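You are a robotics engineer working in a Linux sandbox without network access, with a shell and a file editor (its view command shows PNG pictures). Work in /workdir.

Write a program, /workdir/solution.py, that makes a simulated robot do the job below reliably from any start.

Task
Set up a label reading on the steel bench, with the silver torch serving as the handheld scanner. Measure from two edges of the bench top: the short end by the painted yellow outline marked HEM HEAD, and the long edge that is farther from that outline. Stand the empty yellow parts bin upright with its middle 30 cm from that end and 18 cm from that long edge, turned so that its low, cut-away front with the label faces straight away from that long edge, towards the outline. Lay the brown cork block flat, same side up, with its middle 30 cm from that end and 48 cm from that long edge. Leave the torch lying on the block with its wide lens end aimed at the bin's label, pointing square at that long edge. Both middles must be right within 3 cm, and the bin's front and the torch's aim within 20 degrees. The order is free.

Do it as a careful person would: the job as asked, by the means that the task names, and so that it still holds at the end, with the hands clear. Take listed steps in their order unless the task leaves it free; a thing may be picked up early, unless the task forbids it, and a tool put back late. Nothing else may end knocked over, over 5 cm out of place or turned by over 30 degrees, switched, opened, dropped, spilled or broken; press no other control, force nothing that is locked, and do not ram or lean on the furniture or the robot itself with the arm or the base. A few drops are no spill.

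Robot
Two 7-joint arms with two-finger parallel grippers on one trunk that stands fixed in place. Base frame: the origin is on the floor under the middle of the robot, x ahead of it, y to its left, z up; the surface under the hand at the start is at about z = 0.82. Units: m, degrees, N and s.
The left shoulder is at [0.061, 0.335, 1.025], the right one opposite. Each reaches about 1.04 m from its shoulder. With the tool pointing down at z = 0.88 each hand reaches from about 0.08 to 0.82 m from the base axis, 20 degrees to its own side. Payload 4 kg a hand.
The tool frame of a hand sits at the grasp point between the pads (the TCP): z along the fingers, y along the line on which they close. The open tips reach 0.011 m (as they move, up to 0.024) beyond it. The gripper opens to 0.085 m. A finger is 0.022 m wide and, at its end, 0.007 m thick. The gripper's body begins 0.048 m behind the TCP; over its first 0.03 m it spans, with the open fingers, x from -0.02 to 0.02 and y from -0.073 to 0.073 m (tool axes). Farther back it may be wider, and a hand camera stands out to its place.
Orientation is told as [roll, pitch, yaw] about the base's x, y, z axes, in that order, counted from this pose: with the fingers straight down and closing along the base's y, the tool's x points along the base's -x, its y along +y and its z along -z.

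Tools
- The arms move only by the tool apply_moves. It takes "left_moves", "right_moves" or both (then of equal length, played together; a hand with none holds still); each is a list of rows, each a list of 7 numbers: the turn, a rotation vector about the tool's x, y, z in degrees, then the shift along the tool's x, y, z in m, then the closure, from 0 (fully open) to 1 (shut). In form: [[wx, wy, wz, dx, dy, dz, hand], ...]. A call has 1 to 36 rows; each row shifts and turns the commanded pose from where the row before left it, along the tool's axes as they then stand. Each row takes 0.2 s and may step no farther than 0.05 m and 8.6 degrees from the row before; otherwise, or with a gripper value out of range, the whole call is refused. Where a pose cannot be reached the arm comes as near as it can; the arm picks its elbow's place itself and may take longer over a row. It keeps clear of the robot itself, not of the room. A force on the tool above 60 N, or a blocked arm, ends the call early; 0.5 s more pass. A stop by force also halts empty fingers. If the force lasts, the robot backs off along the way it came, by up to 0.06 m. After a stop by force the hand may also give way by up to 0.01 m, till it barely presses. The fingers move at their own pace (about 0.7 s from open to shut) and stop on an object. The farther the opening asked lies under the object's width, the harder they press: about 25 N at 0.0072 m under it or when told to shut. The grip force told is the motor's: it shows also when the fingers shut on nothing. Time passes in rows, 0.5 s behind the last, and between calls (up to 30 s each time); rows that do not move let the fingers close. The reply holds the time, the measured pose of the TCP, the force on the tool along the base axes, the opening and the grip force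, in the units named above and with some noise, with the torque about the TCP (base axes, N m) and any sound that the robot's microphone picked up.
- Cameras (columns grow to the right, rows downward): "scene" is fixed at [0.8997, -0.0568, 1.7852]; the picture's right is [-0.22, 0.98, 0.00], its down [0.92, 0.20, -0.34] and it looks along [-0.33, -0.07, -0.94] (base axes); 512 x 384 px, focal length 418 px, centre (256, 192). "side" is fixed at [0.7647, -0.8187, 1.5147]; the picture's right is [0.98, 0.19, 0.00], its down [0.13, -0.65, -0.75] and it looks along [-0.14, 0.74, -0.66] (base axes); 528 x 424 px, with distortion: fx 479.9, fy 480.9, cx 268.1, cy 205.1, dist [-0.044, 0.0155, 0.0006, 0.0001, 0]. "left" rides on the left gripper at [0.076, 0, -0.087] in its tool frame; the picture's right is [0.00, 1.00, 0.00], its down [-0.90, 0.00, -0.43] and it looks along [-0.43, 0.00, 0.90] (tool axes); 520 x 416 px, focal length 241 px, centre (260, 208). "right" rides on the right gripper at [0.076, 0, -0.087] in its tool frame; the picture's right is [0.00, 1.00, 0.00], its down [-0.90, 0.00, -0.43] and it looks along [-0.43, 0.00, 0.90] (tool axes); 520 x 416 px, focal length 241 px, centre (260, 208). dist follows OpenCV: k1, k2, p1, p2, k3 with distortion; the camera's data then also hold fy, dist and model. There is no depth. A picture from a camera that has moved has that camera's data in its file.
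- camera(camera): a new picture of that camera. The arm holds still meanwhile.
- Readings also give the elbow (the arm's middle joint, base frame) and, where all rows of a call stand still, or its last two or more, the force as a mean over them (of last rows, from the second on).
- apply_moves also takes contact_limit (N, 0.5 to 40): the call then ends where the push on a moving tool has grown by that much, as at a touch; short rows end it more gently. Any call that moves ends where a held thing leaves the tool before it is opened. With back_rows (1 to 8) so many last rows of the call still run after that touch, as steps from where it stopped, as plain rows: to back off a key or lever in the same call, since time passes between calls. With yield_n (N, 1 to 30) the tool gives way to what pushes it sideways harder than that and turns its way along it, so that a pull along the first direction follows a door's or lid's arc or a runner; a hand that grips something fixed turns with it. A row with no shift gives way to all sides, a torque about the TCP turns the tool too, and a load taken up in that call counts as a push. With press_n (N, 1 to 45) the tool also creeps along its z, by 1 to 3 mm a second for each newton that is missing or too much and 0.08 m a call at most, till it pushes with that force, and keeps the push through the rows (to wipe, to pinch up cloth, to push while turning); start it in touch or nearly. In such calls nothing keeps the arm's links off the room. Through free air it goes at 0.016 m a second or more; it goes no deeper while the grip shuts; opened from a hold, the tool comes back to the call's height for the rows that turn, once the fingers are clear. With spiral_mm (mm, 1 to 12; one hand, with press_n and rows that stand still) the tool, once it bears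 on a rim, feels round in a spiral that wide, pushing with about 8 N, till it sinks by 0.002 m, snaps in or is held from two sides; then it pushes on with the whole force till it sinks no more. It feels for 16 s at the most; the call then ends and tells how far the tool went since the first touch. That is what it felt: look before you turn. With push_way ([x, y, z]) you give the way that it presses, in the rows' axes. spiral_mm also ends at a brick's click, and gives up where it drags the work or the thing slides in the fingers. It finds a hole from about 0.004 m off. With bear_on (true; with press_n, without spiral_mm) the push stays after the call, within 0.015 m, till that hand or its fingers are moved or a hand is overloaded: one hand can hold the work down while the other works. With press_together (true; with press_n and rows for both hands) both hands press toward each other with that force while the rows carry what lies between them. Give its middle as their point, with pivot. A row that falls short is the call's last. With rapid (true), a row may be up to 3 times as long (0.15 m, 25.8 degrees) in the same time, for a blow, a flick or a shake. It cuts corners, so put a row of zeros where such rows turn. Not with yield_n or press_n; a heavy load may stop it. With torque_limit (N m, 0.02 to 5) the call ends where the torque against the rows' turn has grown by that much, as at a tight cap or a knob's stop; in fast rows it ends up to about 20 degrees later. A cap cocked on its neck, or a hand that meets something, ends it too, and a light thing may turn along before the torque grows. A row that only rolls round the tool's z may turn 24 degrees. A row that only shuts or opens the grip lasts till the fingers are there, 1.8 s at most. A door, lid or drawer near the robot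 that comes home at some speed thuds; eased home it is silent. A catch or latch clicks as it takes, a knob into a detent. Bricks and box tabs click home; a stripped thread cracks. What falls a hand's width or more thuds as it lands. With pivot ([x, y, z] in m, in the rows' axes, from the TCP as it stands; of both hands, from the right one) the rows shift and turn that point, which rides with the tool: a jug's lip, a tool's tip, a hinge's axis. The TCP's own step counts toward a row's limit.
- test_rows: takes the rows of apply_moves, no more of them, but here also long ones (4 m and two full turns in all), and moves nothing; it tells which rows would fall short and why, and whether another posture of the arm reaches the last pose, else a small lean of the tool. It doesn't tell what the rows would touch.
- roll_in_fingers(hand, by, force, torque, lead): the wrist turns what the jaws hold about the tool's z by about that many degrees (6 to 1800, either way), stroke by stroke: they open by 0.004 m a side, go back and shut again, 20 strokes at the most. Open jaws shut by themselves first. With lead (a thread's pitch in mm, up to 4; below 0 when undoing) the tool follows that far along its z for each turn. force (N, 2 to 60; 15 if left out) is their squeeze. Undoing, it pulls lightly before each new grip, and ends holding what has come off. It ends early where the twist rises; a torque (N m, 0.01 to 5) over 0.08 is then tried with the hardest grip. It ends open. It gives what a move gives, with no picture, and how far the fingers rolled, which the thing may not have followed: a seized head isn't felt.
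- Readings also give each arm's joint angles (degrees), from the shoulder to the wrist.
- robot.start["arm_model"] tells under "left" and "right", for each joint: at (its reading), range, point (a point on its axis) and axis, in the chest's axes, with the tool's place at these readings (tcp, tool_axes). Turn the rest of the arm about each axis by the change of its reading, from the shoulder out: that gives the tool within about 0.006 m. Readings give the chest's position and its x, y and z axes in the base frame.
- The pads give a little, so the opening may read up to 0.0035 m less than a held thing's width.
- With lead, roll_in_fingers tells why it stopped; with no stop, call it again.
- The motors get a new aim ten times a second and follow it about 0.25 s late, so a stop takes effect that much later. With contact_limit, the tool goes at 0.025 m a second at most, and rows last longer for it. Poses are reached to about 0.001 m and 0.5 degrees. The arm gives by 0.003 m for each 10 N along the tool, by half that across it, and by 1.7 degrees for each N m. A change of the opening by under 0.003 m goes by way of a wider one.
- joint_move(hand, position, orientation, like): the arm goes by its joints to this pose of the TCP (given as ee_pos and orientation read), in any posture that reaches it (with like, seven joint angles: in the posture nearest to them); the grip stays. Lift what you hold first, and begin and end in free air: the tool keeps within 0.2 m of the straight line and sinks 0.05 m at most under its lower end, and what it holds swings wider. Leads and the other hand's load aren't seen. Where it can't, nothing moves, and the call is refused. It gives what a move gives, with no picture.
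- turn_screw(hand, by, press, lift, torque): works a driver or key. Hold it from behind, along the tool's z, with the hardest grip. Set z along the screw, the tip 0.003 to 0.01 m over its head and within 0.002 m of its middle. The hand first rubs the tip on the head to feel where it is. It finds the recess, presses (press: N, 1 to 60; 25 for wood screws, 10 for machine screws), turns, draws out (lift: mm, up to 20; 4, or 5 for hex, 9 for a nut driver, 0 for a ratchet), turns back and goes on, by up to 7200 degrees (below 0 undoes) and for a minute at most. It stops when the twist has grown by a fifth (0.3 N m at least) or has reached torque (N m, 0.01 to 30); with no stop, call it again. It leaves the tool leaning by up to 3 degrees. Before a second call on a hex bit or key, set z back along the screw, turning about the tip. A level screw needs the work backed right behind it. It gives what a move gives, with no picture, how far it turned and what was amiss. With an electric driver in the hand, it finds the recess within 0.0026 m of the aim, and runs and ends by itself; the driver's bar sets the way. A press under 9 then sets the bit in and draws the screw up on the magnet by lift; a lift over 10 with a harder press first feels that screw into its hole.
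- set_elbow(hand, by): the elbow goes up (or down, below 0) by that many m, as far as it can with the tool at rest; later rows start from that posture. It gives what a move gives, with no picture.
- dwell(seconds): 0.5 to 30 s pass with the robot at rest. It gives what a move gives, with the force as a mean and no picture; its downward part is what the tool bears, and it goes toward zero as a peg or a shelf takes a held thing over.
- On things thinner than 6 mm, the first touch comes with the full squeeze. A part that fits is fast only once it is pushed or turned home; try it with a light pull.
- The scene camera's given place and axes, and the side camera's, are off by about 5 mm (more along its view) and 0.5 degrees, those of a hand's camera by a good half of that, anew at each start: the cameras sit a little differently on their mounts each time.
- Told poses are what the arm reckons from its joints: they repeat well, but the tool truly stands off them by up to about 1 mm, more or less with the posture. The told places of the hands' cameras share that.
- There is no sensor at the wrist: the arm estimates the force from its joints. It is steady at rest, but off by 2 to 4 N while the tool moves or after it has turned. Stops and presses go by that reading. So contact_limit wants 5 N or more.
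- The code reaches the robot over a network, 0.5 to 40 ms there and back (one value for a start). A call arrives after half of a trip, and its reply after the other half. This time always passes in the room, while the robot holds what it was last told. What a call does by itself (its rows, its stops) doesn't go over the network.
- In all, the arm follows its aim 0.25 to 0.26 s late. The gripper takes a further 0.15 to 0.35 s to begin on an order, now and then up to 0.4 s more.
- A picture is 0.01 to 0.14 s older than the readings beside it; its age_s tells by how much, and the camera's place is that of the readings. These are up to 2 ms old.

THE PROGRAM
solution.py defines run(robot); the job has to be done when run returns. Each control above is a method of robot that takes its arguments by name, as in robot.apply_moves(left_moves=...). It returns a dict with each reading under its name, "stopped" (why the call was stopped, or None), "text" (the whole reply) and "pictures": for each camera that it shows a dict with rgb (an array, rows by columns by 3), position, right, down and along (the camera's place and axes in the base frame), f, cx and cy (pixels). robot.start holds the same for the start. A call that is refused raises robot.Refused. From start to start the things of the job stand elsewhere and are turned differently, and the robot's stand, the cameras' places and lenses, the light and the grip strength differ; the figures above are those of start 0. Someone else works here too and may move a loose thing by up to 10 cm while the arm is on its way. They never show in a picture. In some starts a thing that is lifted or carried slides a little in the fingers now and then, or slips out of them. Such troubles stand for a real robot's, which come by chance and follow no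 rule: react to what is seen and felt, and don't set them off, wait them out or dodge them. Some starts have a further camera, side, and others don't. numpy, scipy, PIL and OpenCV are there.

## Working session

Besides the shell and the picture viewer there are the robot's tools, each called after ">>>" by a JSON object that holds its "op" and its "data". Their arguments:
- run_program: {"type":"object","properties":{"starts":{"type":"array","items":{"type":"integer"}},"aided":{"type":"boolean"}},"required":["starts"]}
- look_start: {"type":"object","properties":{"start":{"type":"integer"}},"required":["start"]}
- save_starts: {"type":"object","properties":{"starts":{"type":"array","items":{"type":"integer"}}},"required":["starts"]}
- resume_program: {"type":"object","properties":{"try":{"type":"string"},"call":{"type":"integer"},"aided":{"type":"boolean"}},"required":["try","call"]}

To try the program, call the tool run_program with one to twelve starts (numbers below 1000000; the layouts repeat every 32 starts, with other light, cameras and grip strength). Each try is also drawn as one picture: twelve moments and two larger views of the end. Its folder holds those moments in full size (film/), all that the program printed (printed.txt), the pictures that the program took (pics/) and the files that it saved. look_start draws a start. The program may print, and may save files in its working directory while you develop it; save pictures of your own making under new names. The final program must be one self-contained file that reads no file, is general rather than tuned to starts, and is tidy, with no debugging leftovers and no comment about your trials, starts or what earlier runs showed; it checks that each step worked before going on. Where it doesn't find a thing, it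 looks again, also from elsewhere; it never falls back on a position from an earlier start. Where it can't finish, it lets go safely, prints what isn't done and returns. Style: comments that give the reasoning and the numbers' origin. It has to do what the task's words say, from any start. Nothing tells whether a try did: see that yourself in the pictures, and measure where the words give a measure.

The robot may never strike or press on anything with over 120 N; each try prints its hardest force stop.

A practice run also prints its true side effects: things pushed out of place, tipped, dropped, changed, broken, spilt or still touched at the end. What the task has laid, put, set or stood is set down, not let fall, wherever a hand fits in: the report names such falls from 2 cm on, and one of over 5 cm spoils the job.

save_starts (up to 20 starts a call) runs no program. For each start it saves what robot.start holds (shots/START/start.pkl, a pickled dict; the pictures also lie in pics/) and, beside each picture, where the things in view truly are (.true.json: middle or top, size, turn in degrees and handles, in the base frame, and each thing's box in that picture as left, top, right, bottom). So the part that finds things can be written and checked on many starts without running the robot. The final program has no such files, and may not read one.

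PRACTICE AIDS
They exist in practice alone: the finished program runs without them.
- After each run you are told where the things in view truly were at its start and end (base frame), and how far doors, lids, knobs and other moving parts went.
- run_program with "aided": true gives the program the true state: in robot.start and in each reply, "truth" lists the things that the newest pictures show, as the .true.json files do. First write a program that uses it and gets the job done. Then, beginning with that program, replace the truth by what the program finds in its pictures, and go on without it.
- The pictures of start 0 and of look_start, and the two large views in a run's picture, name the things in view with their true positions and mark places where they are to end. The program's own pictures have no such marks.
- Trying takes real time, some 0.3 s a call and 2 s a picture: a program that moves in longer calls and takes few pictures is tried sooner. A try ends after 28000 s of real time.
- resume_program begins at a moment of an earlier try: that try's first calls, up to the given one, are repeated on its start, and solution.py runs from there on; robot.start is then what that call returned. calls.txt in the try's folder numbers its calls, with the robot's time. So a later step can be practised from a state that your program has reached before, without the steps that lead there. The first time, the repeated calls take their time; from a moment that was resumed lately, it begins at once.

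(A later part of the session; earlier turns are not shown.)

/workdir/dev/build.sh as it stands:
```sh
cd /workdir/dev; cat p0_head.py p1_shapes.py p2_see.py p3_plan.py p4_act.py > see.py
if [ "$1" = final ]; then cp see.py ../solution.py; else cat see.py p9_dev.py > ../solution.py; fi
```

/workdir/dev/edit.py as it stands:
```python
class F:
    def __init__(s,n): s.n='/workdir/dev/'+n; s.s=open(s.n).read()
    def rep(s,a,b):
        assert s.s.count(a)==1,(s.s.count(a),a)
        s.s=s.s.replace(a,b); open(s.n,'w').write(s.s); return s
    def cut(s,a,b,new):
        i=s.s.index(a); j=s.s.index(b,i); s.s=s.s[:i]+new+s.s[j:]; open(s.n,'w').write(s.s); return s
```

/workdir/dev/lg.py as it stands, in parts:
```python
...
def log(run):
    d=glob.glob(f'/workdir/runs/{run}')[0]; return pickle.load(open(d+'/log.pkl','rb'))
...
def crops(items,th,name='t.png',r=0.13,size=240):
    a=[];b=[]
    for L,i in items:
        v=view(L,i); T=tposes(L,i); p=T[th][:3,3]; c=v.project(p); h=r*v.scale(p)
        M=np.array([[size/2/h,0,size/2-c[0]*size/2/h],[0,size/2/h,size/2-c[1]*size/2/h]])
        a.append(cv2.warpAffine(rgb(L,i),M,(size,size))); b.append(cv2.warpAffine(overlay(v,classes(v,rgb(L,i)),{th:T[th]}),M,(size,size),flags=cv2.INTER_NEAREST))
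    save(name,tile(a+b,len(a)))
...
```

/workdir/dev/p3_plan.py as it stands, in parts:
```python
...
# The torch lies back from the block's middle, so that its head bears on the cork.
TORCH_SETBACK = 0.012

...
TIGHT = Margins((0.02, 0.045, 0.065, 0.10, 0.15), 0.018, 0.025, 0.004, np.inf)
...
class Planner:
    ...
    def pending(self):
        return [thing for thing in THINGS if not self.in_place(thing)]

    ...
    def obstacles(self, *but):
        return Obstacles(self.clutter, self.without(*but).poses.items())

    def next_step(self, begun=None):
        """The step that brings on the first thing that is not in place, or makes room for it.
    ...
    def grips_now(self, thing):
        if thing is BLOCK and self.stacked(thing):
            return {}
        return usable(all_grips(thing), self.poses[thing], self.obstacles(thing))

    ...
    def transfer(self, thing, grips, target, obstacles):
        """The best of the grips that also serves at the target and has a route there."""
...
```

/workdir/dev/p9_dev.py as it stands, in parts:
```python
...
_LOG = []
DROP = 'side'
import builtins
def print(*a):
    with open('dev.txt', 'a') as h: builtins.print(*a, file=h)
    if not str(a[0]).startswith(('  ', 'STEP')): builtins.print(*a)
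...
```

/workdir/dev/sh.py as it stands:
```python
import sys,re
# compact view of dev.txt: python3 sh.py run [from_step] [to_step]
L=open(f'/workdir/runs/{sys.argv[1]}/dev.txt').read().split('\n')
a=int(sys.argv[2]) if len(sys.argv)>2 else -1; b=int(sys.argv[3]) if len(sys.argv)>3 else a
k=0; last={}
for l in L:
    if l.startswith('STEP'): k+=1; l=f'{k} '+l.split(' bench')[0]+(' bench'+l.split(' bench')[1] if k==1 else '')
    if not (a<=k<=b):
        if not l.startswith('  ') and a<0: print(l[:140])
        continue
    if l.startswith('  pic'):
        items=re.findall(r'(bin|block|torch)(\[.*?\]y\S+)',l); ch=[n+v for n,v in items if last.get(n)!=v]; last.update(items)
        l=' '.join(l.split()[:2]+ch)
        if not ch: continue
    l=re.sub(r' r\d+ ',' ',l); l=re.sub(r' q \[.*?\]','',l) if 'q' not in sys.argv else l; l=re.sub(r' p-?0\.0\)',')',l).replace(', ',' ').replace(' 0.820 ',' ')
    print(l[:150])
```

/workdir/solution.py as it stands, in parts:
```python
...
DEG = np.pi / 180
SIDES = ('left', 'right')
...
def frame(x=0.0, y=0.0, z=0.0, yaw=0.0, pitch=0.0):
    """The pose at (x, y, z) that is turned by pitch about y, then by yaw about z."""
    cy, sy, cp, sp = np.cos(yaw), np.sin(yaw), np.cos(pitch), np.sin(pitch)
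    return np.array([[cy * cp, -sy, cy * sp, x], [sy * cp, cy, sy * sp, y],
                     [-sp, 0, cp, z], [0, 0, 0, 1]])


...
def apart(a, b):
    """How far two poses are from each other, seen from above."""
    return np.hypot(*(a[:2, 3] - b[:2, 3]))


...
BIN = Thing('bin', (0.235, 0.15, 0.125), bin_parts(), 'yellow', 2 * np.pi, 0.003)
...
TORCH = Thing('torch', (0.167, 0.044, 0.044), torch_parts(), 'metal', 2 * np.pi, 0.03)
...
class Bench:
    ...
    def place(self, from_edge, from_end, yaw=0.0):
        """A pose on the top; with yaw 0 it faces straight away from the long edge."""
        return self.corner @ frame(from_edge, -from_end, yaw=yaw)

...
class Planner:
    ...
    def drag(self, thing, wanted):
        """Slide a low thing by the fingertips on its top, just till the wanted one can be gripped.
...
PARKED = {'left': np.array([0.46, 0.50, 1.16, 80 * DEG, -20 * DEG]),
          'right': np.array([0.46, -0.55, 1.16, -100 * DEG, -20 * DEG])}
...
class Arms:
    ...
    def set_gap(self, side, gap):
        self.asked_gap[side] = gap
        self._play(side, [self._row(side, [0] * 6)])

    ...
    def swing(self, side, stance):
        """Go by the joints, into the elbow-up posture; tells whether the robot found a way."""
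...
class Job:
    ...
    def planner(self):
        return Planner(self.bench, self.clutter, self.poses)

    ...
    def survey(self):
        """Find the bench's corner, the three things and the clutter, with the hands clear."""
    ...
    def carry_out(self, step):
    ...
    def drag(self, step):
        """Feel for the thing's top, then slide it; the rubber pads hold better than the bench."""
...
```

View /workdir/runs/010_start38/film.png

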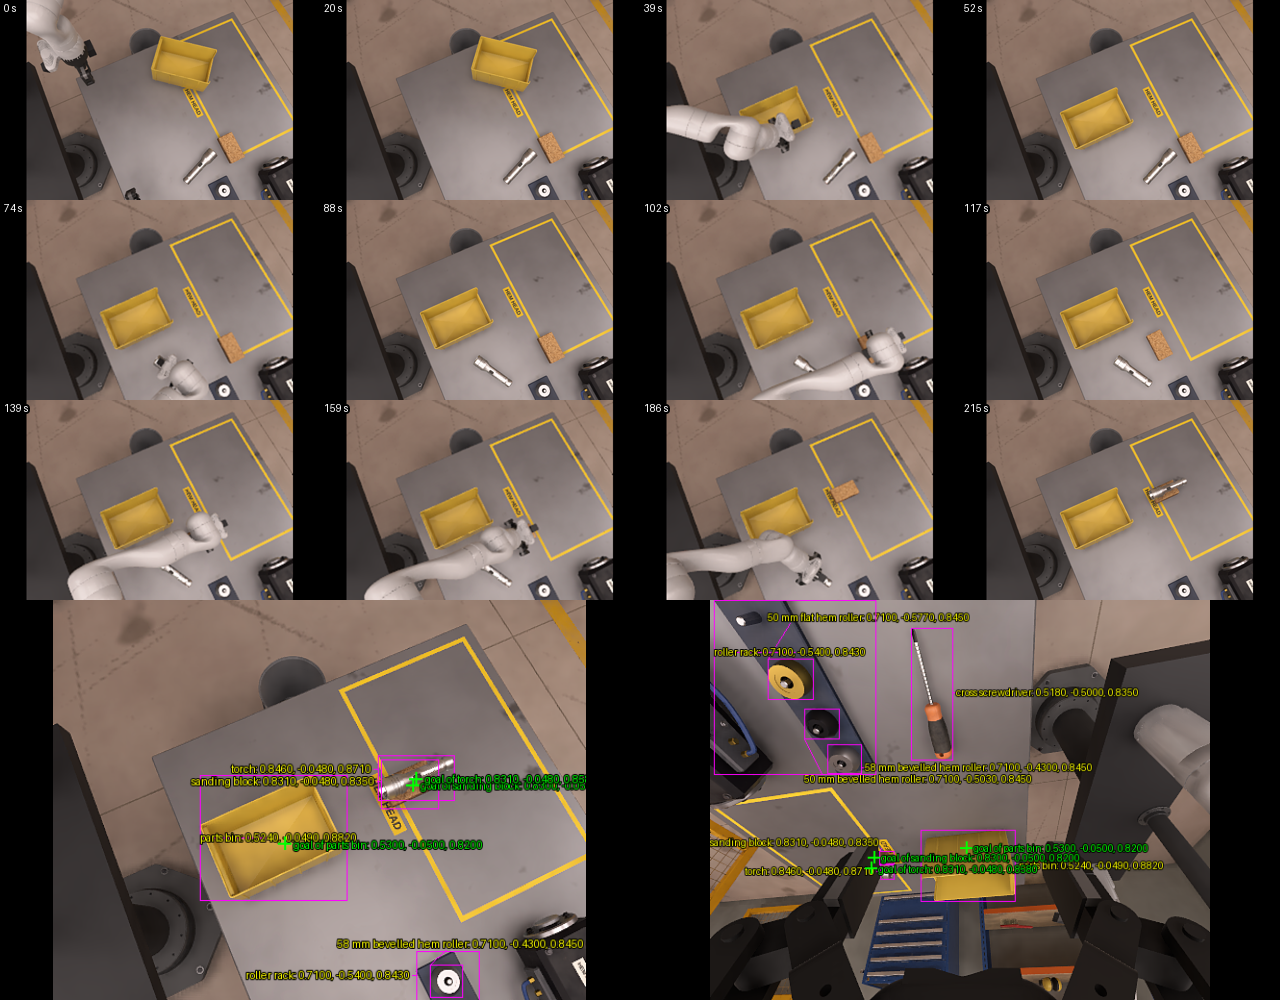

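```bash
cd /workdir/dev; sed -i 's/^TORCH_SETBACK = 0.012/TORCH_SETBACK = 0.008/' p3_plan.py; sed -i "s/^DROP = 'side'/DROP = None/" p9_dev.py; cat > stage.py <<'EOF'


# ---- staged mishaps (test only) ----
_jobrun = Job.run
def _staged(self):
    for side in SIDES: self.arms.swing(side, PARKED[side])
    self.survey()
    table = {(0.634,0.202):'A',(0.621,0.185):'A2',(0.651,0.015):'B',(0.684,0.045):'C',(0.613,0.203):'D',(0.659,0.044):'E'}
    mode = table[min(table, key=lambda k: np.hypot(*(self.poses[BIN][:2,3]-k)))]
    print('MODE', mode)
    goal, rest = Planner.goal, Planner.may_rest
    def until(th):
        for _ in range(10):
            try:
                self.survey()
                if self.planner().pending()[0] is th: return
                self.carry_out(self.planner().next_step())
            except Setback as e: print('stage', e)
    def put(target, drop=False):
        for _ in range(4):
            try:
                self.survey(); P = Planner(self.bench, self.clutter, self.poses, TIGHT)
                st = P.transfer(TORCH, P.grips_now(TORCH), target, P.obstacles(TORCH))
                sd = Job.set_down
                if drop: Job.set_down = lambda s, step: s.arms.set_gap(step.side, step.gap)
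                try: self.carry_out(st)
                finally: Job.set_down = sd
                if apart(self.poses[TORCH], target) < 0.08: return
            except Setback as e:
                print('stage', e)
                if drop and 'not where' in str(e): return
    if mode[0] == 'A':
        put(self.bench.place(0.362, 0.32, (105 if mode == 'A' else -65) * DEG))
        Planner.may_rest = lambda s, t, p, o, r: True if r < 0.02 else rest(s, t, p, o, r)
        mr = Planner.make_room; Planner.make_room = lambda *a: None
        until(TORCH); Planner.may_rest = rest; Planner.make_room = mr
    if mode in 'BDE':
        until(TORCH); g = self.planner().goal(TORCH)
        put({'B': g @ frame(0, 0.005, 0, 28 * DEG), 'D': g @ frame(0.01, 0.04, 0, 10 * DEG), 'E': g @ frame(0.07, 0.02, 0, 20 * DEG)}[mode], mode != 'B')
    if mode == 'C':
        c = self.bench.corner; self.bench.corner = c @ frame(-0.02, -0.03); _jobrun(self); self.bench.corner = c
    print('STAGED')
    _jobrun(self)
Job.run = _staged
EOF
sh build.sh; cat stage.py >> ../solution.py
```

```text
(no output)
```

>>> {"op": "run_program", "data": {"starts": [11,55,8,60,19,30], "aided": true}}

```text
start 11: the program ran to its end; ended at 236 s after 147 calls; force stops 0; side effects: none; picture: runs/011_start11/film.png
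truly, at the start (base frame, m): parts bin middle [0.634, 0.202, 0.882], turned 50.0 degrees; sanding block middle [0.734, -0.119, 0.835], turned -90.0 degrees; torch middle [0.521, -0.237, 0.842], turned 86.0 degrees; cross screwdriver middle [0.417, -0.45, 0.835], turned -90.0 degrees; 58 mm bevelled hem roller middle [0.61, -0.38, 0.845], turned -90.0 degrees; 50 mm bevelled hem roller middle [0.61, -0.453, 0.845], turned -90.0 degrees
truly, at the end (base frame, m): parts bin middle [0.432, 0.002, 0.882], turned 90.0 degrees; sanding block middle [0.734, 0.001, 0.835], turned 179.0 degrees; torch middle [0.747, 0.002, 0.871], turned 179.0 degrees; cross screwdriver middle [0.417, -0.45, 0.835], turned -90.0 degrees; 50 mm flat hem roller middle [0.61, -0.527, 0.845], turned -90.0 degrees; 50 mm bevelled hem roller middle [0.61, -0.453, 0.845], turned -90.0 degrees; locating pin middle [0.61, -0.709, 0.868], turned -90.0 degrees; roller rack middle [0.61, -0.49, 0.843], turned -90.0 degrees; 58 mm bevelled hem roller middle [0.61, -0.38, 0.845], turned -90.0 degrees; pin block middle [0.61, -0.765, 0.837], turned -90.0 degrees
MODE A
STAGED
The bin, the block and the torch are in place.

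start 55: the program crashed; ended at 24 s after 10 calls; force stops 0; side effects: none; picture: runs/011_start55/film.png
truly, at the start (base frame, m): parts bin middle [0.621, 0.185, 0.882], turned 50.0 degrees; sanding block middle [0.683, -0.205, 0.835], turned -90.0 degrees; torch middle [0.456, -0.149, 0.842], turned 132.0 degrees; cross screwdriver middle [0.492, -0.45, 0.835], turned -90.0 degrees; 58 mm bevelled hem roller middle [0.66, -0.38, 0.845], turned -90.0 degrees
truly, at the end (base frame, m): parts bin middle [0.621, 0.185, 0.882], turned 50.0 degrees; sanding block middle [0.683, -0.205, 0.835], turned -90.0 degrees; torch middle [0.456, -0.149, 0.842], turned 132.0 degrees; cross screwdriver middle [0.492, -0.45, 0.835], turned -90.0 degrees; 50 mm flat hem roller middle [0.66, -0.527, 0.845], turned -90.0 degrees; 50 mm bevelled hem roller middle [0.66, -0.453, 0.845], turned -90.0 degrees; locating pin middle [0.66, -0.709, 0.868], turned -90.0 degrees; roller rack middle [0.66, -0.49, 0.843], turned -90.0 degrees; 58 mm bevelled hem roller middle [0.66, -0.38, 0.845], turned -90.0 degrees; pin block middle [0.66, -0.765, 0.837], turned -90.0 degrees
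MODE A2
Traceback (most recent call last):
  File "solution.py", line 1432, in run
    try: _run(_Spy(robot))
         ~~~~^^^^^^^^^^^^^
  File "solution.py", line 1373, in run
    job.run()
    ~~~~~~~^^
  File "solution.py", line 1466, in _staged
    put(self.bench.place(0.362, 0.32, (105 if mode == 'A' else -65) * DEG))
    ~~~^^^^^^^^^^^^^^^^^^^^^^^^^^^^^^^^^^^^^^^^^^^^^^^^^^^^^^^^^^^^^^^^^^^^
  File "solution.py", line 1459, in put
    try: self.carry_out(st)
         ~~~~~~~~~~~~~~^^^^
  File "solution.py", line 1418, in _carry_out
    print('STEP', st.thing.name, st.side, 'draw' if not st.grip else '', f'lean{st.start[4]/DEG:.0f} yaw{st.start[3]/DEG:.0f} h{st.route[0][2]-st.start[2]:.3f} to', _f(st.target), 'bench', _f(self.bench.corner))
                  ^^^^^^^^
AttributeError: 'NoneType' object has no attribute 'thing'

start 8: the program ran to its end; ended at 136 s after 88 calls; force stops 0; side effects: none; picture: runs/011_start8/film.png
truly, at the start (base frame, m): parts bin middle [0.651, 0.015, 0.882], turned 50.0 degrees; sanding block middle [0.562, -0.188, 0.835], turned -90.0 degrees; torch middle [0.455, -0.265, 0.842], turned 87.0 degrees; cross screwdriver middle [0.4, -0.489, 0.835], turned -90.0 degrees; 58 mm bevelled hem roller middle [0.66, -0.38, 0.845], turned -90.0 degrees; 50 mm bevelled hem roller middle [0.66, -0.453, 0.845], turned -90.0 degrees
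truly, at the end (base frame, m): parts bin middle [0.482, 0.001, 0.882], turned 90.0 degrees; sanding block middle [0.781, -0.001, 0.835], turned 180.0 degrees; torch middle [0.791, 0.0, 0.871], turned 178.0 degrees; cross screwdriver middle [0.4, -0.489, 0.835], turned -90.0 degrees; 50 mm flat hem roller middle [0.66, -0.527, 0.845], turned -90.0 degrees; 50 mm bevelled hem roller middle [0.66, -0.453, 0.845], turned -90.0 degrees; locating pin middle [0.66, -0.709, 0.868], turned -90.0 degrees; roller rack middle [0.66, -0.49, 0.843], turned -90.0 degrees; 58 mm bevelled hem roller middle [0.66, -0.38, 0.845], turned -90.0 degrees; pin block middle [0.66, -0.765, 0.837], turned -90.0 degrees
MODE B
STAGED
The bin, the block and the torch are in place.

start 60: the program ran to its end; ended at 235 s after 155 calls; force stops 0; side effects: none; picture: runs/011_start60/film.png
truly, at the start (base frame, m): parts bin middle [0.684, 0.045, 0.882], turned 50.0 degrees; sanding block middle [0.715, -0.176, 0.835], turned -90.0 degrees; torch middle [0.586, -0.323, 0.842], turned -96.0 degrees; cross screwdriver middle [0.45, -0.588, 0.835], turned -90.0 degrees; 58 mm bevelled hem roller middle [0.71, -0.43, 0.845], turned -90.0 degrees; 50 mm bevelled hem roller middle [0.71, -0.503, 0.845], turned -90.0 degrees; roller rack middle [0.71, -0.54, 0.843], turned -90.0 degrees; 50 mm flat hem roller middle [0.71, -0.577, 0.845], turned -90.0 degrees
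truly, at the end (base frame, m): parts bin middle [0.53, -0.043, 0.882], turned 89.0 degrees; sanding block middle [0.836, -0.046, 0.835], turned 179.0 degrees; torch middle [0.846, -0.048, 0.871], turned 179.0 degrees; cross screwdriver middle [0.45, -0.588, 0.835], turned -90.0 degrees; 50 mm flat hem roller middle [0.71, -0.577, 0.845], turned -90.0 degrees; 50 mm bevelled hem roller middle [0.71, -0.503, 0.845], turned -90.0 degrees; roller rack middle [0.71, -0.54, 0.843], turned -90.0 degrees; 58 mm bevelled hem roller middle [0.71, -0.43, 0.845], turned -90.0 degrees; locating pin middle [0.71, -0.759, 0.868], turned -90.0 degrees
MODE C
STAGED
The bin, the block and the torch are in place.

start 19: the program ran to its end; ended at 252 s after 158 calls; force stops 0; side effects: none; picture: runs/011_start19/film.png
truly, at the start (base frame, m): parts bin middle [0.613, 0.203, 0.882], turned 50.0 degrees; sanding block middle [0.68, -0.037, 0.835], turned -90.0 degrees; torch middle [0.515, -0.205, 0.842], turned -71.0 degrees; cross screwdriver middle [0.4, -0.446, 0.835], turned -90.0 degrees; 58 mm bevelled hem roller middle [0.66, -0.33, 0.845], turned -90.0 degrees; 50 mm bevelled hem roller middle [0.66, -0.403, 0.845], turned -90.0 degrees
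truly, at the end (base frame, m): parts bin middle [0.478, 0.04, 0.882], turned 90.0 degrees; sanding block middle [0.785, 0.041, 0.835], turned 180.0 degrees; torch middle [0.795, 0.038, 0.868], turned 177.0 degrees; cross screwdriver middle [0.4, -0.446, 0.835], turned -90.0 degrees; locating pin middle [0.66, -0.659, 0.868], turned -90.0 degrees; 50 mm flat hem roller middle [0.66, -0.477, 0.845], turned -90.0 degrees; 50 mm bevelled hem roller middle [0.66, -0.403, 0.845], turned -90.0 degrees; roller rack middle [0.66, -0.44, 0.843], turned -90.0 degrees; pin block middle [0.66, -0.715, 0.837], turned -90.0 degrees; 58 mm bevelled hem roller middle [0.66, -0.33, 0.845], turned -90.0 degrees
MODE D
STAGED
The bin, the block and the torch are in place.

start 30: the program ran to its end; ended at 268 s after 175 calls; force stops 0; side effects: none; picture: runs/011_start30/film.png
truly, at the start (base frame, m): parts bin middle [0.659, 0.044, 0.882], turned 50.0 degrees; sanding block middle [0.68, -0.189, 0.835], turned -90.0 degrees; torch middle [0.489, -0.244, 0.842], turned 80.0 degrees; cross screwdriver middle [0.4, -0.495, 0.835], turned -90.0 degrees; 58 mm bevelled hem roller middle [0.66, -0.38, 0.845], turned -90.0 degrees; 50 mm bevelled hem roller middle [0.66, -0.453, 0.845], turned -90.0 degrees; roller rack middle [0.66, -0.49, 0.843], turned -90.0 degrees; 50 mm flat hem roller middle [0.66, -0.527, 0.845], turned -90.0 degrees
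truly, at the end (base frame, m): parts bin middle [0.471, 0.0, 0.882], turned 90.0 degrees; sanding block middle [0.775, 0.001, 0.835], turned -180.0 degrees; torch middle [0.786, 0.004, 0.869], turned -176.0 degrees; cross screwdriver middle [0.4, -0.495, 0.835], turned -90.0 degrees; 50 mm flat hem roller middle [0.66, -0.527, 0.845], turned -90.0 degrees; 50 mm bevelled hem roller middle [0.66, -0.453, 0.845], turned -90.0 degrees; locating pin middle [0.66, -0.709, 0.868], turned -90.0 degrees; roller rack middle [0.66, -0.49, 0.843], turned -90.0 degrees; 58 mm bevelled hem roller middle [0.66, -0.38, 0.845], turned -90.0 degrees; pin block middle [0.66, -0.765, 0.837], turned -90.0 degrees
MODE E
STAGED
The bin, the block and the torch are in place.
```

```bash
cd /workdir/dev; for n in 11 8 60 19 30; do echo "-- $n"; python3 sh.py 011_start$n | sed -n '/STAGED/,$p' | grep STEP | cut -c1-90; done; python3 sh.py 011_start19 3 6 | grep -E "STEP|pic|fit_resting torch" | cut -c1-120
```

```text
-- 11
7 STEP torch right  lean31 yaw106 h0.020 to (0.631 -0.158 0.820 y90.0 p-0.0)
8 STEP torch left  lean25 yaw-90 h0.045 to (0.743 0.002 0.850 y180.0 p-0.0)
-- 8
4 STEP torch right  lean31 yaw27 h0.015 to (0.792 -0.001 0.850 y179.5 p-0.0)
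-- 60
4 STEP bin right  lean0 yaw-0 h0.020 to (0.529 -0.044 0.820 y-0.5 p-0.0)
5 STEP torch right  lean37 yaw-2 h0.015 to (0.810 0.073 0.820 y179.5 p-0.0)
6 STEP block right  lean25 yaw-2 h0.020 to (0.829 -0.047 0.820 y-0.5 p-0.0)
7 STEP torch right  lean37 yaw-1 h0.045 to (0.840 -0.046 0.850 y179.5 p-0.0)
-- 19
7 STEP torch right  lean25 yaw10 h0.020 to (0.762 -0.079 0.820 y180.0 p-0.0)
8 STEP block left  lean18 yaw4 h0.020 to (0.782 0.041 0.820 y0.0 p-0.0)
9 STEP torch left  lean31 yaw-1 h0.045 to (0.794 0.041 0.850 y180.0 p-0.0)
-- 30
4 STEP torch right  lean25 yaw25 h0.015 to (0.779 0.001 0.850 y180.0 p-0.0)
5 STEP torch right  lean25 yaw0 h0.015 to (0.753 -0.078 0.820 y180.0 p-0.0)
6 STEP block left draw lean27 yaw-24 h0.000 to (0.825 0.037 0.820 y1.0 p-0.0)
7 STEP torch right  lean18 yaw-1 h0.020 to (0.753 -0.118 0.820 y180.0 p-0.0)
8 STEP block left  lean25 yaw1 h0.020 to (0.773 0.002 0.820 y0.0 p-0.0)
9 STEP torch right  lean31 yaw-1 h0.045 to (0.784 0.002 0.850 y180.0 p-0.0)
3 STEP block right draw lean15 yaw21 h0.000 to (0.721 -0.042 y90.0)
pic22 right bin[0.478 0.04 0.882]y90.0t0 block[0.758 -0.062 0.835]y-90.0t0 torch[0.515 -0.205 0.842]y-71.0t0
pic24 right block[0.725 -0.04 0.835]y-90.0t0
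4 STEP block left  lean31 yaw-88 h0.020 to (0.782 0.041 y180.0)
5 STEP block right  lean31 yaw90 h0.020 to (0.782 0.041 y0.0)
pic36 right block[0.783 0.042 0.853]y179.0t0
pic37 right block[0.786 0.041 0.835]y180.0t0
6 STEP torch right  lean25 yaw110 h0.045 to (0.784 0.002 0.850 y-170.0)
  fit_resting torch (0.517 -0.210 y-70.0) -> (0.517 -0.204 y-71.4) m0.89 s158
  fit_resting torch (0.517 -0.204 y-71.4) -> (0.518 -0.208 y-72.1) m0.80 s229
pic48 right block[0.789 0.071 0.835]y-176.0t0 torch[0.795 -0.014 0.839]y-173.0t72
  fit_resting torch (0.784 0.002 0.850 y-170.0) -> (0.796 -0.013 y-170.0) m0.78 s141
```

```bash
cd /workdir/dev; python3 sh.py 011_start30 3 4 | tail -n +7 | cut -c1-120
```

```text
  mv t90.3 a r n13 [0.488 -0.2583 0.851] F [-0.5 0.5 -0.8] g 0.0604 0.0 
  mv t92.1 a r n1 [0.488 -0.2582 0.8512] F [-0.3 0.7 -0.5] g 0.0297 35.1 
  mv t93.7 a r n5 [0.488 -0.2598 0.8961] F [-0.3 0.7 -3.9] g 0.0297 35.2 
  mv t99.7 a r n27 [0.7241 -0.0139 0.8974] F [2.4 -0.2 -3.8] g 0.0297 35.1 
  mv t100.5 a r n1 [0.7245 -0.0138 0.8956] F [2.4 0.4 -3.2] g 0.0297 34.9 
  mv t101.6 a r n1 [0.7247 -0.0136 0.8971] F [1.7 -0.2 -1.3] g 0.0601 0.8 
  mv t103.3 a r n6 [0.6818 -0.0301 1.0369] F [0.6 0.9 -0.2] g 0.0597 0.0 
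pic29 right torch[0.693 0.007 0.86]y-156.0t78
  FIND block (0.771 0.001 y-0.0) m0.96 nv1
  fit_resting torch (0.709 -0.019 0.850 y-160.0) -> (0.690 0.005 0.850 y-154.5) m0.74 s124
STAGED
  mv t104.7 j l n0 [0.4601 0.5001 1.1602] F [0.3 -2.7 -0.7] g 0.0851 0.0 
  mv t107.7 j r n0 [0.4596 -0.5501 1.1599] F [0.7 -0.1 -1.4] g 0.0597 0.0 
  FIND bin (0.465 0.006 y0.0) m0.92 nv4
  FIND block (0.766 0.006 y-0.0) m0.89 nv4
  FIND torch (0.678 0.006 0.850 y-150.4) m0.51 nv4
4 STEP torch right  lean25 yaw25 h0.015 to (0.779 0.001 0.850 y180.0)
  mv t113.2 a r n17 [0.6444 -0.0177 1.0217] F [0.5 0.4 -0.8] g 0.0597 0.0 
  FIND block (0.771 0.001 y-0.0) m0.95 nv1
  fit_resting torch (0.690 0.005 0.850 y-154.5) -> (0.695 0.006 0.850 y-156.6) m0.80 s139
  mv t115.5 a r n4 [0.6852 0.0022 0.9364] F [1.5 0.5 -1.0] g 0.0597 0.0 
  FIND block (0.771 0.001 y-0.0) m0.97 nv1
  fit_resting torch (0.695 0.006 0.850 y-156.6) -> (0.692 0.003 0.850 y-156.6) m0.82 s207
  mv t119.0 a r n14 [0.7049 0.0088 0.8812] F [-0.7 -0.9 0.0] g 0.0597 0.0 
  mv t120.4 a r n1 [0.7048 0.0088 0.8813] F [-1.4 -0.2 -1.1] g 0.03 34.8 
  mv t121.3 a r n2 [0.7052 0.0093 0.8969] F [-0.1 -1.7 -3.9] g 0.03 34.5 
  mv t123.0 a r n6 [0.7942 0.0 0.8957] F [-1.9 -1.1 -1.6] g 0.03 35.0 
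  mv t123.8 a r n1 [0.7945 0.0002 0.8977] F [-1.0 -0.3 -2.3] g 0.03 34.4 
  mv t127.1 a r n35 [0.794 0.0007 0.8826] F [-0.6 1.0 1.4] g 0.029 34.7 stopped in row 14 (right hand): the force on the
  mv t128.2 a r n1 [0.794 0.0007 0.8824] F [-0.6 0.6 0.5] g 0.0597 0.1 
  mv t130.2 a r n7 [0.728 0.0007 1.0216] F [0.1 -0.2 -1.9] g 0.0597 0.0 
pic36 right block[0.807 0.003 0.835]y-179.0t0 torch[0.782 0.0 0.866]y-177.0t72
  FIND block (0.806 0.003 y3.1) m0.88 nv1
  fit_resting torch (0.779 0.001 0.850 y180.0) -> (0.782 -0.003 0.850 y180.0) m0.86 s171
  mv t134.1 a r n16 [0.4602 -0.5508 1.161] F [-1.3 -0.8 0.2] g 0.0851 0.1 
  FIND bin (0.465 0.006 y0.0) m0.91 nv4
  FIND block (0.800 0.006 y3.1) m0.82 nv4
  FIND torch (0.774 0.000 0.850 y-179.3) m0.69 nv4
```

```bash
cd /workdir/dev; python3 - <<'EOF'
from edit import F
f=F('stage.py')
f.cut("    table = {","    mode = table","    table = {(0.634,0.202):'G',(0.621,0.185):'G',(0.651,0.015):'B',(0.684,0.045):'G',(0.613,0.203):'D',(0.659,0.044):'E'}\n")
f.cut("        put({'B'","    if mode == 'C'","""        put({'B': g @ frame(0.10, 0.0, 0, 55 * DEG), 'D': g @ frame(0.03, 0.06, 0, 50 * DEG), 'E': g @ frame(0.09, -0.02, 0, -40 * DEG)}[mode], True)
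    if mode == 'G':
        until(TORCH); lc = Planner.least_cost; o = self.poses[TORCH]
        Planner.least_cost = lambda s, t: np.inf if apart(s.poses[TORCH], o) < 0.055 else 1.0
        ns = Planner.next_step; Planner.next_step = lambda s, b=None: s.drag(TORCH, TORCH)
        try: self.carry_out(self.planner().next_step())
        except Setback as e: print('stage', e)
        Planner.least_cost = lc; Planner.next_step = ns
""")
f.rep("                sd = Job.set_down\n","                sd = Job.set_down\n                if not st: return\n")
EOF
sh build.sh; cat stage.py >> ../solution.py
```

```text
(no output)
```

>>> {"op": "run_program", "data": {"starts": [11,8,60,19,30], "aided": true}}

```text
start 11: the program ran to its end; ended at 177 s after 113 calls; force stops 0; side effects: none; picture: runs/012_start11/film.png
truly, at the start (base frame, m): parts bin middle [0.634, 0.202, 0.882], turned 50.0 degrees; sanding block middle [0.734, -0.119, 0.835], turned -90.0 degrees; torch middle [0.521, -0.237, 0.842], turned 86.0 degrees; cross screwdriver middle [0.417, -0.45, 0.835], turned -90.0 degrees; 58 mm bevelled hem roller middle [0.61, -0.38, 0.845], turned -90.0 degrees; 50 mm bevelled hem roller middle [0.61, -0.453, 0.845], turned -90.0 degrees
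truly, at the end (base frame, m): parts bin middle [0.431, 0.002, 0.882], turned 91.0 degrees; sanding block middle [0.732, 0.002, 0.835], turned -179.0 degrees; torch middle [0.742, 0.003, 0.871], turned 180.0 degrees; cross screwdriver middle [0.417, -0.45, 0.835], turned -90.0 degrees; 50 mm flat hem roller middle [0.61, -0.527, 0.845], turned -90.0 degrees; 50 mm bevelled hem roller middle [0.61, -0.453, 0.845], turned -90.0 degrees; locating pin middle [0.61, -0.709, 0.868], turned -90.0 degrees; roller rack middle [0.61, -0.49, 0.843], turned -90.0 degrees; 58 mm bevelled hem roller middle [0.61, -0.38, 0.845], turned -90.0 degrees; pin block middle [0.61, -0.765, 0.837], turned -90.0 degrees
MODE G
STAGED
The bin, the block and the torch are in place.

start 8: the program ran to its end; ended at 364 s after 235 calls; force stops 0; side effects: none; picture: runs/012_start8/film.png
truly, at the start (base frame, m): parts bin middle [0.651, 0.015, 0.882], turned 50.0 degrees; sanding block middle [0.562, -0.188, 0.835], turned -90.0 degrees; torch middle [0.455, -0.265, 0.842], turned 87.0 degrees; cross screwdriver middle [0.4, -0.489, 0.835], turned -90.0 degrees; 58 mm bevelled hem roller middle [0.66, -0.38, 0.845], turned -90.0 degrees; 50 mm bevelled hem roller middle [0.66, -0.453, 0.845], turned -90.0 degrees
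truly, at the end (base frame, m): parts bin middle [0.482, 0.001, 0.882], turned 90.0 degrees; sanding block middle [0.788, -0.003, 0.835], turned 179.0 degrees; torch middle [0.792, 0.002, 0.87], turned -177.0 degrees; cross screwdriver middle [0.4, -0.489, 0.835], turned -90.0 degrees; 50 mm flat hem roller middle [0.66, -0.527, 0.845], turned -90.0 degrees; 50 mm bevelled hem roller middle [0.66, -0.453, 0.845], turned -90.0 degrees; locating pin middle [0.66, -0.709, 0.868], turned -90.0 degrees; roller rack middle [0.66, -0.49, 0.843], turned -90.0 degrees; 58 mm bevelled hem roller middle [0.66, -0.38, 0.845], turned -90.0 degrees; pin block middle [0.66, -0.765, 0.837], turned -90.0 degrees
MODE B
stage the right hand was stopped: stopped in row 5 (right hand): the held thing left the tool; the commanded pose is now the measured one
STAGED
Looking again: the right hand was stopped: stopped in row 8 (right hand): the held thing left the tool; the commanded pose is now the measured one.
The bin, the block and the torch are in place.

start 60: the program ran to its end; ended at 166 s after 104 calls; force stops 0; side effects: none; picture: runs/012_start60/film.png
truly, at the start (base frame, m): parts bin middle [0.684, 0.045, 0.882], turned 50.0 degrees; sanding block middle [0.715, -0.176, 0.835], turned -90.0 degrees; torch middle [0.586, -0.323, 0.842], turned -96.0 degrees; cross screwdriver middle [0.45, -0.588, 0.835], turned -90.0 degrees; 58 mm bevelled hem roller middle [0.71, -0.43, 0.845], turned -90.0 degrees; 50 mm bevelled hem roller middle [0.71, -0.503, 0.845], turned -90.0 degrees; roller rack middle [0.71, -0.54, 0.843], turned -90.0 degrees; 50 mm flat hem roller middle [0.71, -0.577, 0.845], turned -90.0 degrees
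truly, at the end (base frame, m): parts bin middle [0.53, -0.044, 0.882], turned 90.0 degrees; sanding block middle [0.835, -0.047, 0.835], turned 179.0 degrees; torch middle [0.844, -0.045, 0.871], turned 179.0 degrees; cross screwdriver middle [0.45, -0.588, 0.835], turned -90.0 degrees; 50 mm flat hem roller middle [0.71, -0.577, 0.845], turned -90.0 degrees; 50 mm bevelled hem roller middle [0.71, -0.503, 0.845], turned -90.0 degrees; roller rack middle [0.71, -0.54, 0.843], turned -90.0 degrees; 58 mm bevelled hem roller middle [0.71, -0.43, 0.845], turned -90.0 degrees; locating pin middle [0.71, -0.759, 0.868], turned -90.0 degrees
MODE G
STAGED
The bin, the block and the torch are in place.

start 19: the program ran to its end; ended at 289 s after 187 calls; force stops 0; side effects: none; picture: runs/012_start19/film.png
truly, at the start (base frame, m): parts bin middle [0.613, 0.203, 0.882], turned 50.0 degrees; sanding block middle [0.68, -0.037, 0.835], turned -90.0 degrees; torch middle [0.515, -0.205, 0.842], turned -71.0 degrees; cross screwdriver middle [0.4, -0.446, 0.835], turned -90.0 degrees; 58 mm bevelled hem roller middle [0.66, -0.33, 0.845], turned -90.0 degrees; 50 mm bevelled hem roller middle [0.66, -0.403, 0.845], turned -90.0 degrees
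truly, at the end (base frame, m): parts bin middle [0.479, 0.041, 0.882], turned 90.0 degrees; sanding block middle [0.785, 0.042, 0.835], turned -180.0 degrees; torch middle [0.795, 0.038, 0.87], turned 178.0 degrees; cross screwdriver middle [0.4, -0.446, 0.835], turned -90.0 degrees; locating pin middle [0.66, -0.659, 0.868], turned -90.0 degrees; 50 mm flat hem roller middle [0.66, -0.477, 0.845], turned -90.0 degrees; 50 mm bevelled hem roller middle [0.66, -0.403, 0.845], turned -90.0 degrees; roller rack middle [0.66, -0.44, 0.843], turned -90.0 degrees; pin block middle [0.66, -0.715, 0.837], turned -90.0 degrees; 58 mm bevelled hem roller middle [0.66, -0.33, 0.845], turned -90.0 degrees
MODE D
STAGED
Looking again: the torch is not where it was.
Looking again: the torch is not where it was.
Looking again: the torch is not where it was.
Looking again: the torch does not lie still.
The bin, the block and the torch are in place.

start 30: the program ran to its end; ended at 198 s after 122 calls; force stops 0; side effects: none; picture: runs/012_start30/film.png
truly, at the start (base frame, m): parts bin middle [0.659, 0.044, 0.882], turned 50.0 degrees; sanding block middle [0.68, -0.189, 0.835], turned -90.0 degrees; torch middle [0.489, -0.244, 0.842], turned 80.0 degrees; cross screwdriver middle [0.4, -0.495, 0.835], turned -90.0 degrees; 58 mm bevelled hem roller middle [0.66, -0.38, 0.845], turned -90.0 degrees; 50 mm bevelled hem roller middle [0.66, -0.453, 0.845], turned -90.0 degrees; roller rack middle [0.66, -0.49, 0.843], turned -90.0 degrees; 50 mm flat hem roller middle [0.66, -0.527, 0.845], turned -90.0 degrees
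truly, at the end (base frame, m): parts bin middle [0.472, 0.001, 0.882], turned 90.0 degrees; sanding block middle [0.77, 0.003, 0.835], turned -180.0 degrees; torch middle [0.781, 0.001, 0.871], turned 179.0 degrees; cross screwdriver middle [0.4, -0.495, 0.835], turned -90.0 degrees; 50 mm flat hem roller middle [0.66, -0.527, 0.845], turned -90.0 degrees; 50 mm bevelled hem roller middle [0.66, -0.453, 0.845], turned -90.0 degrees; locating pin middle [0.66, -0.709, 0.868], turned -90.0 degrees; roller rack middle [0.66, -0.49, 0.843], turned -90.0 degrees; 58 mm bevelled hem roller middle [0.66, -0.38, 0.845], turned -90.0 degrees; pin block middle [0.66, -0.765, 0.837], turned -90.0 degrees
MODE E
stage the torch is not where it was
STAGED
The bin, the block and the torch are in place.
```

```bash
cd /workdir/dev; for n in 11 60; do sed -n '/torch .* draw/,/STAGED/p' ../runs/012_start$n/dev.txt | grep -E "STEP|pic" | sed -E 's/ s bin.*torch/ /; s/ bench.*//' | uniq -f2; done;  for n in 8 19 30; do echo "-- $n"; python3 sh.py 012_start$n | sed -n '/STAGED/,$p' | grep -E "STEP|Look" | cut -c1-90; done; python3 sh.py 012_start19 6 11 | grep -E "STEP|pic|fit_resting torch|Look" | cut -c1-120
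```

```text
STEP torch right draw lean15 yaw7 h0.000 to (0.518 -0.306 0.820 y85.9 p-0.0)
  pic30 right [0.521, -0.237, 0.842]y86.0t0
  pic32 right [0.519, -0.303, 0.842]y84.0t0
STEP torch right draw lean15 yaw5 h0.000 to (0.581 -0.392 0.820 y-94.1 p-0.0)
  pic33 right [0.586, -0.323, 0.842]y-96.0t0
  pic35 right [0.578, -0.39, 0.842]y-97.0t0
-- 8
5 STEP torch right  lean18 yaw61 h0.045 to (0.723 -0.121 0.820 y179.5 p-0.0)
6 STEP block right  lean31 yaw4 h0.020 to (0.785 -0.001 0.820 y-0.5 p-0.0)
7 STEP torch right  lean25 yaw-0 h0.045 to (0.793 -0.001 0.850 y179.5 p-0.0)
Looking again: the right hand was stopped: stopped in row 8 (right hand): the held thing l
8 STEP block right draw lean27 yaw24 h0.000 to (0.805 0.033 0.820 y-0.5 p-0.0)
9 STEP block left draw lean21 yaw-24 h0.000 to (0.810 0.035 0.820 y-5.7 p-0.0)
10 STEP torch right  lean18 yaw-5 h0.020 to (0.763 -0.121 0.820 y179.5 p-0.0)
11 STEP torch left  lean31 yaw-5 h0.020 to (0.683 -0.161 0.820 y-90.5 p-0.0)
12 STEP torch right  lean18 yaw-5 h0.020 to (0.763 -0.121 0.820 y179.5 p-0.0)
13 STEP block left  lean25 yaw-4 h0.020 to (0.785 -0.001 0.820 y-0.5 p-0.0)
14 STEP torch right  lean31 yaw-1 h0.045 to (0.794 -0.001 0.850 y179.5 p-0.0)
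-- 19
4 STEP torch right  lean37 yaw24 h0.045 to (0.793 0.040 0.850 y180.0 p-0.0)
Looking again: the torch is not where it was.
5 STEP torch right draw lean27 yaw22 h0.000 to (0.744 -0.062 0.820 y-154.1 p-0.0)
6 STEP torch left  lean37 yaw27 h0.045 to (0.722 -0.119 0.820 y-90.0 p-0.0)
7 STEP torch right draw lean27 yaw22 h0.000 to (0.742 -0.061 0.820 y-155.5 p-0.0)
8 STEP torch left  lean37 yaw27 h0.020 to (0.722 -0.119 0.820 y-90.0 p-0.0)
9 STEP torch right draw lean27 yaw22 h0.000 to (0.744 -0.061 0.820 y-154.8 p-0.0)
Looking again: the torch is not where it was.
10 STEP torch right  lean31 yaw26 h0.045 to (0.792 0.039 0.850 y180.0 p-0.0)
Looking again: the torch is not where it was.
11 STEP torch right draw lean27 yaw22 h0.000 to (0.744 -0.061 0.820 y-155.5 p-0.0)
Looking again: the torch does not lie still.
12 STEP torch right  lean18 yaw29 h0.045 to (0.682 -0.119 0.820 y90.0 p-0.0)
-- 30
4 STEP bin right  lean0 yaw13 h0.020 to (0.473 0.002 0.820 y0.0 p-0.0)
5 STEP torch right  lean0 yaw-119 h0.020 to (0.593 -0.198 0.820 y180.0 p-0.0)
6 STEP torch right  lean25 yaw-0 h0.045 to (0.779 0.002 0.850 y180.0 p-0.0)
6 STEP torch left  lean37 yaw27 h0.045 to (0.722 -0.119 y-90.0)
pic46 left bin[0.479 0.041 0.882]y90.0t0 block[0.785 0.042 0.835]y-180.0t0 torch[0.795 -0.041 0.841]y-158.0t36
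  fit_resting torch (0.784 -0.040 y26.6) -> (0.792 -0.038 y-155.5) m0.82 s113
7 STEP torch right draw lean27 yaw22 h0.000 to (0.742 -0.061 y-155.5)
  fit_resting torch (0.792 -0.038 y-155.5) -> (0.786 -0.041 y27.3) m0.65 s91
8 STEP torch left  lean37 yaw27 h0.020 to (0.722 -0.119 y-90.0)
  fit_resting torch (0.786 -0.041 y27.3) -> (0.793 -0.038 y-154.8) m0.82 s116
9 STEP torch right draw lean27 yaw22 h0.000 to (0.744 -0.061 y-154.8)
  fit_resting torch (0.793 -0.038 y-154.8) -> (0.786 -0.043 y29.3) m0.65 s92
  fit_resting torch (0.786 -0.043 y29.3) -> (0.794 -0.037 y-154.8) m0.85 s166
  fit_resting torch (0.794 -0.037 y-154.8) -> (0.787 -0.043 y30.7) m0.66 s91
  fit_resting torch (0.787 -0.043 y30.7) -> (0.794 -0.037 y-155.5) m0.85 s168
  fit_resting torch (0.794 -0.037 y-155.5) -> (0.792 -0.038 y-155.5) m0.58 s87
  fit_resting torch (0.792 -0.038 y-155.5) -> (0.787 -0.036 y25.2) m0.45 s61
Looking again: the torch is not where it was.
  fit_resting torch (0.795 -0.050 y20.0) -> (0.794 -0.047 y-155.9) m0.78 s46
  fit_resting torch (0.790 -0.040 y30.0) -> (0.792 -0.039 y-154.1) m0.79 s85
10 STEP torch right  lean31 yaw26 h0.045 to (0.792 0.039 0.850 y180.0)
  fit_resting torch (0.792 -0.039 y-154.1) -> (0.794 -0.036 y-154.8) m0.82 s146
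  fit_resting torch (0.794 -0.036 y-154.8) -> (0.794 -0.041 y-154.1) m0.36 s45
Looking again: the torch is not where it was.
  fit_resting torch (0.795 -0.050 y20.0) -> (0.794 -0.047 y-155.9) m0.77 s46
  fit_resting torch (0.790 -0.040 y30.0) -> (0.794 -0.038 y-155.5) m0.79 s85
11 STEP torch right draw lean27 yaw22 h0.000 to (0.744 -0.061 y-155.5)
  fit_resting torch (0.794 -0.038 y-155.5) -> (0.787 -0.045 y31.4) m0.65 s86
  fit_resting torch (0.787 -0.045 y31.4) -> (0.794 -0.037 y-154.8) m0.81 s151
  fit_resting torch (0.794 -0.037 y-154.8) -> (0.793 -0.040 y-154.1) m0.61 s88
  fit_resting torch (0.793 -0.040 y-154.1) -> (0.769 -0.048 y29.3) m0.72 s243
  fit_resting torch (0.769 -0.048 y29.3) -> (0.795 -0.037 y-154.8) m0.85 s168
  fit_resting torch (0.795 -0.037 y-154.8) -> (0.783 -0.042 y29.3) m0.64 s89
  fit_resting torch (0.783 -0.042 y29.3) -> (0.795 -0.037 y-154.8) m0.81 s166
  fit_resting torch (0.795 -0.037 y-154.8) -> (0.786 -0.042 y29.3) m0.65 s90
Looking again: the torch does not lie still.
```

```bash
cd /workdir/dev; export OMP_NUM_THREADS=1 OPENBLAS_NUM_THREADS=1; cat > t8.py <<'EOF'
from lg import *
A=log('012_start19')
ids=[(n-1,round(m,2)) for nm,n,nv,th,g,p,m,_ in A[1] if th=='torch' and nv==1 and m<0.73]; print(ids)
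B=log('012_start30'); jd=[(n-1,round(m,2)) for nm,n,nv,th,g,p,m,_ in B[1] if th=='torch' and nv==1 and m<0.73]; print(jd)
ids=sorted(ids,key=lambda x:x[1])
crops([(A,ids[k][0]) for k in (0,1,2,5,-3,-1)],TORCH,r=0.12,size=250)
EOF
python3 t8.py
```

```text
[(35, np.float64(0.45)), (41, np.float64(0.66)), (51, np.float64(0.65)), (61, np.float64(0.65)), (63, np.float64(0.66)), (65, np.float64(0.58)), (66, np.float64(0.45)), (73, np.float64(0.36)), (79, np.float64(0.65)), (81, np.float64(0.61)), (82, np.float64(0.72)), (84, np.float64(0.64)), (86, np.float64(0.65)), (92, np.float64(0.61)), (93, np.float64(0.67))]
[(28, np.float64(0.0))]
```

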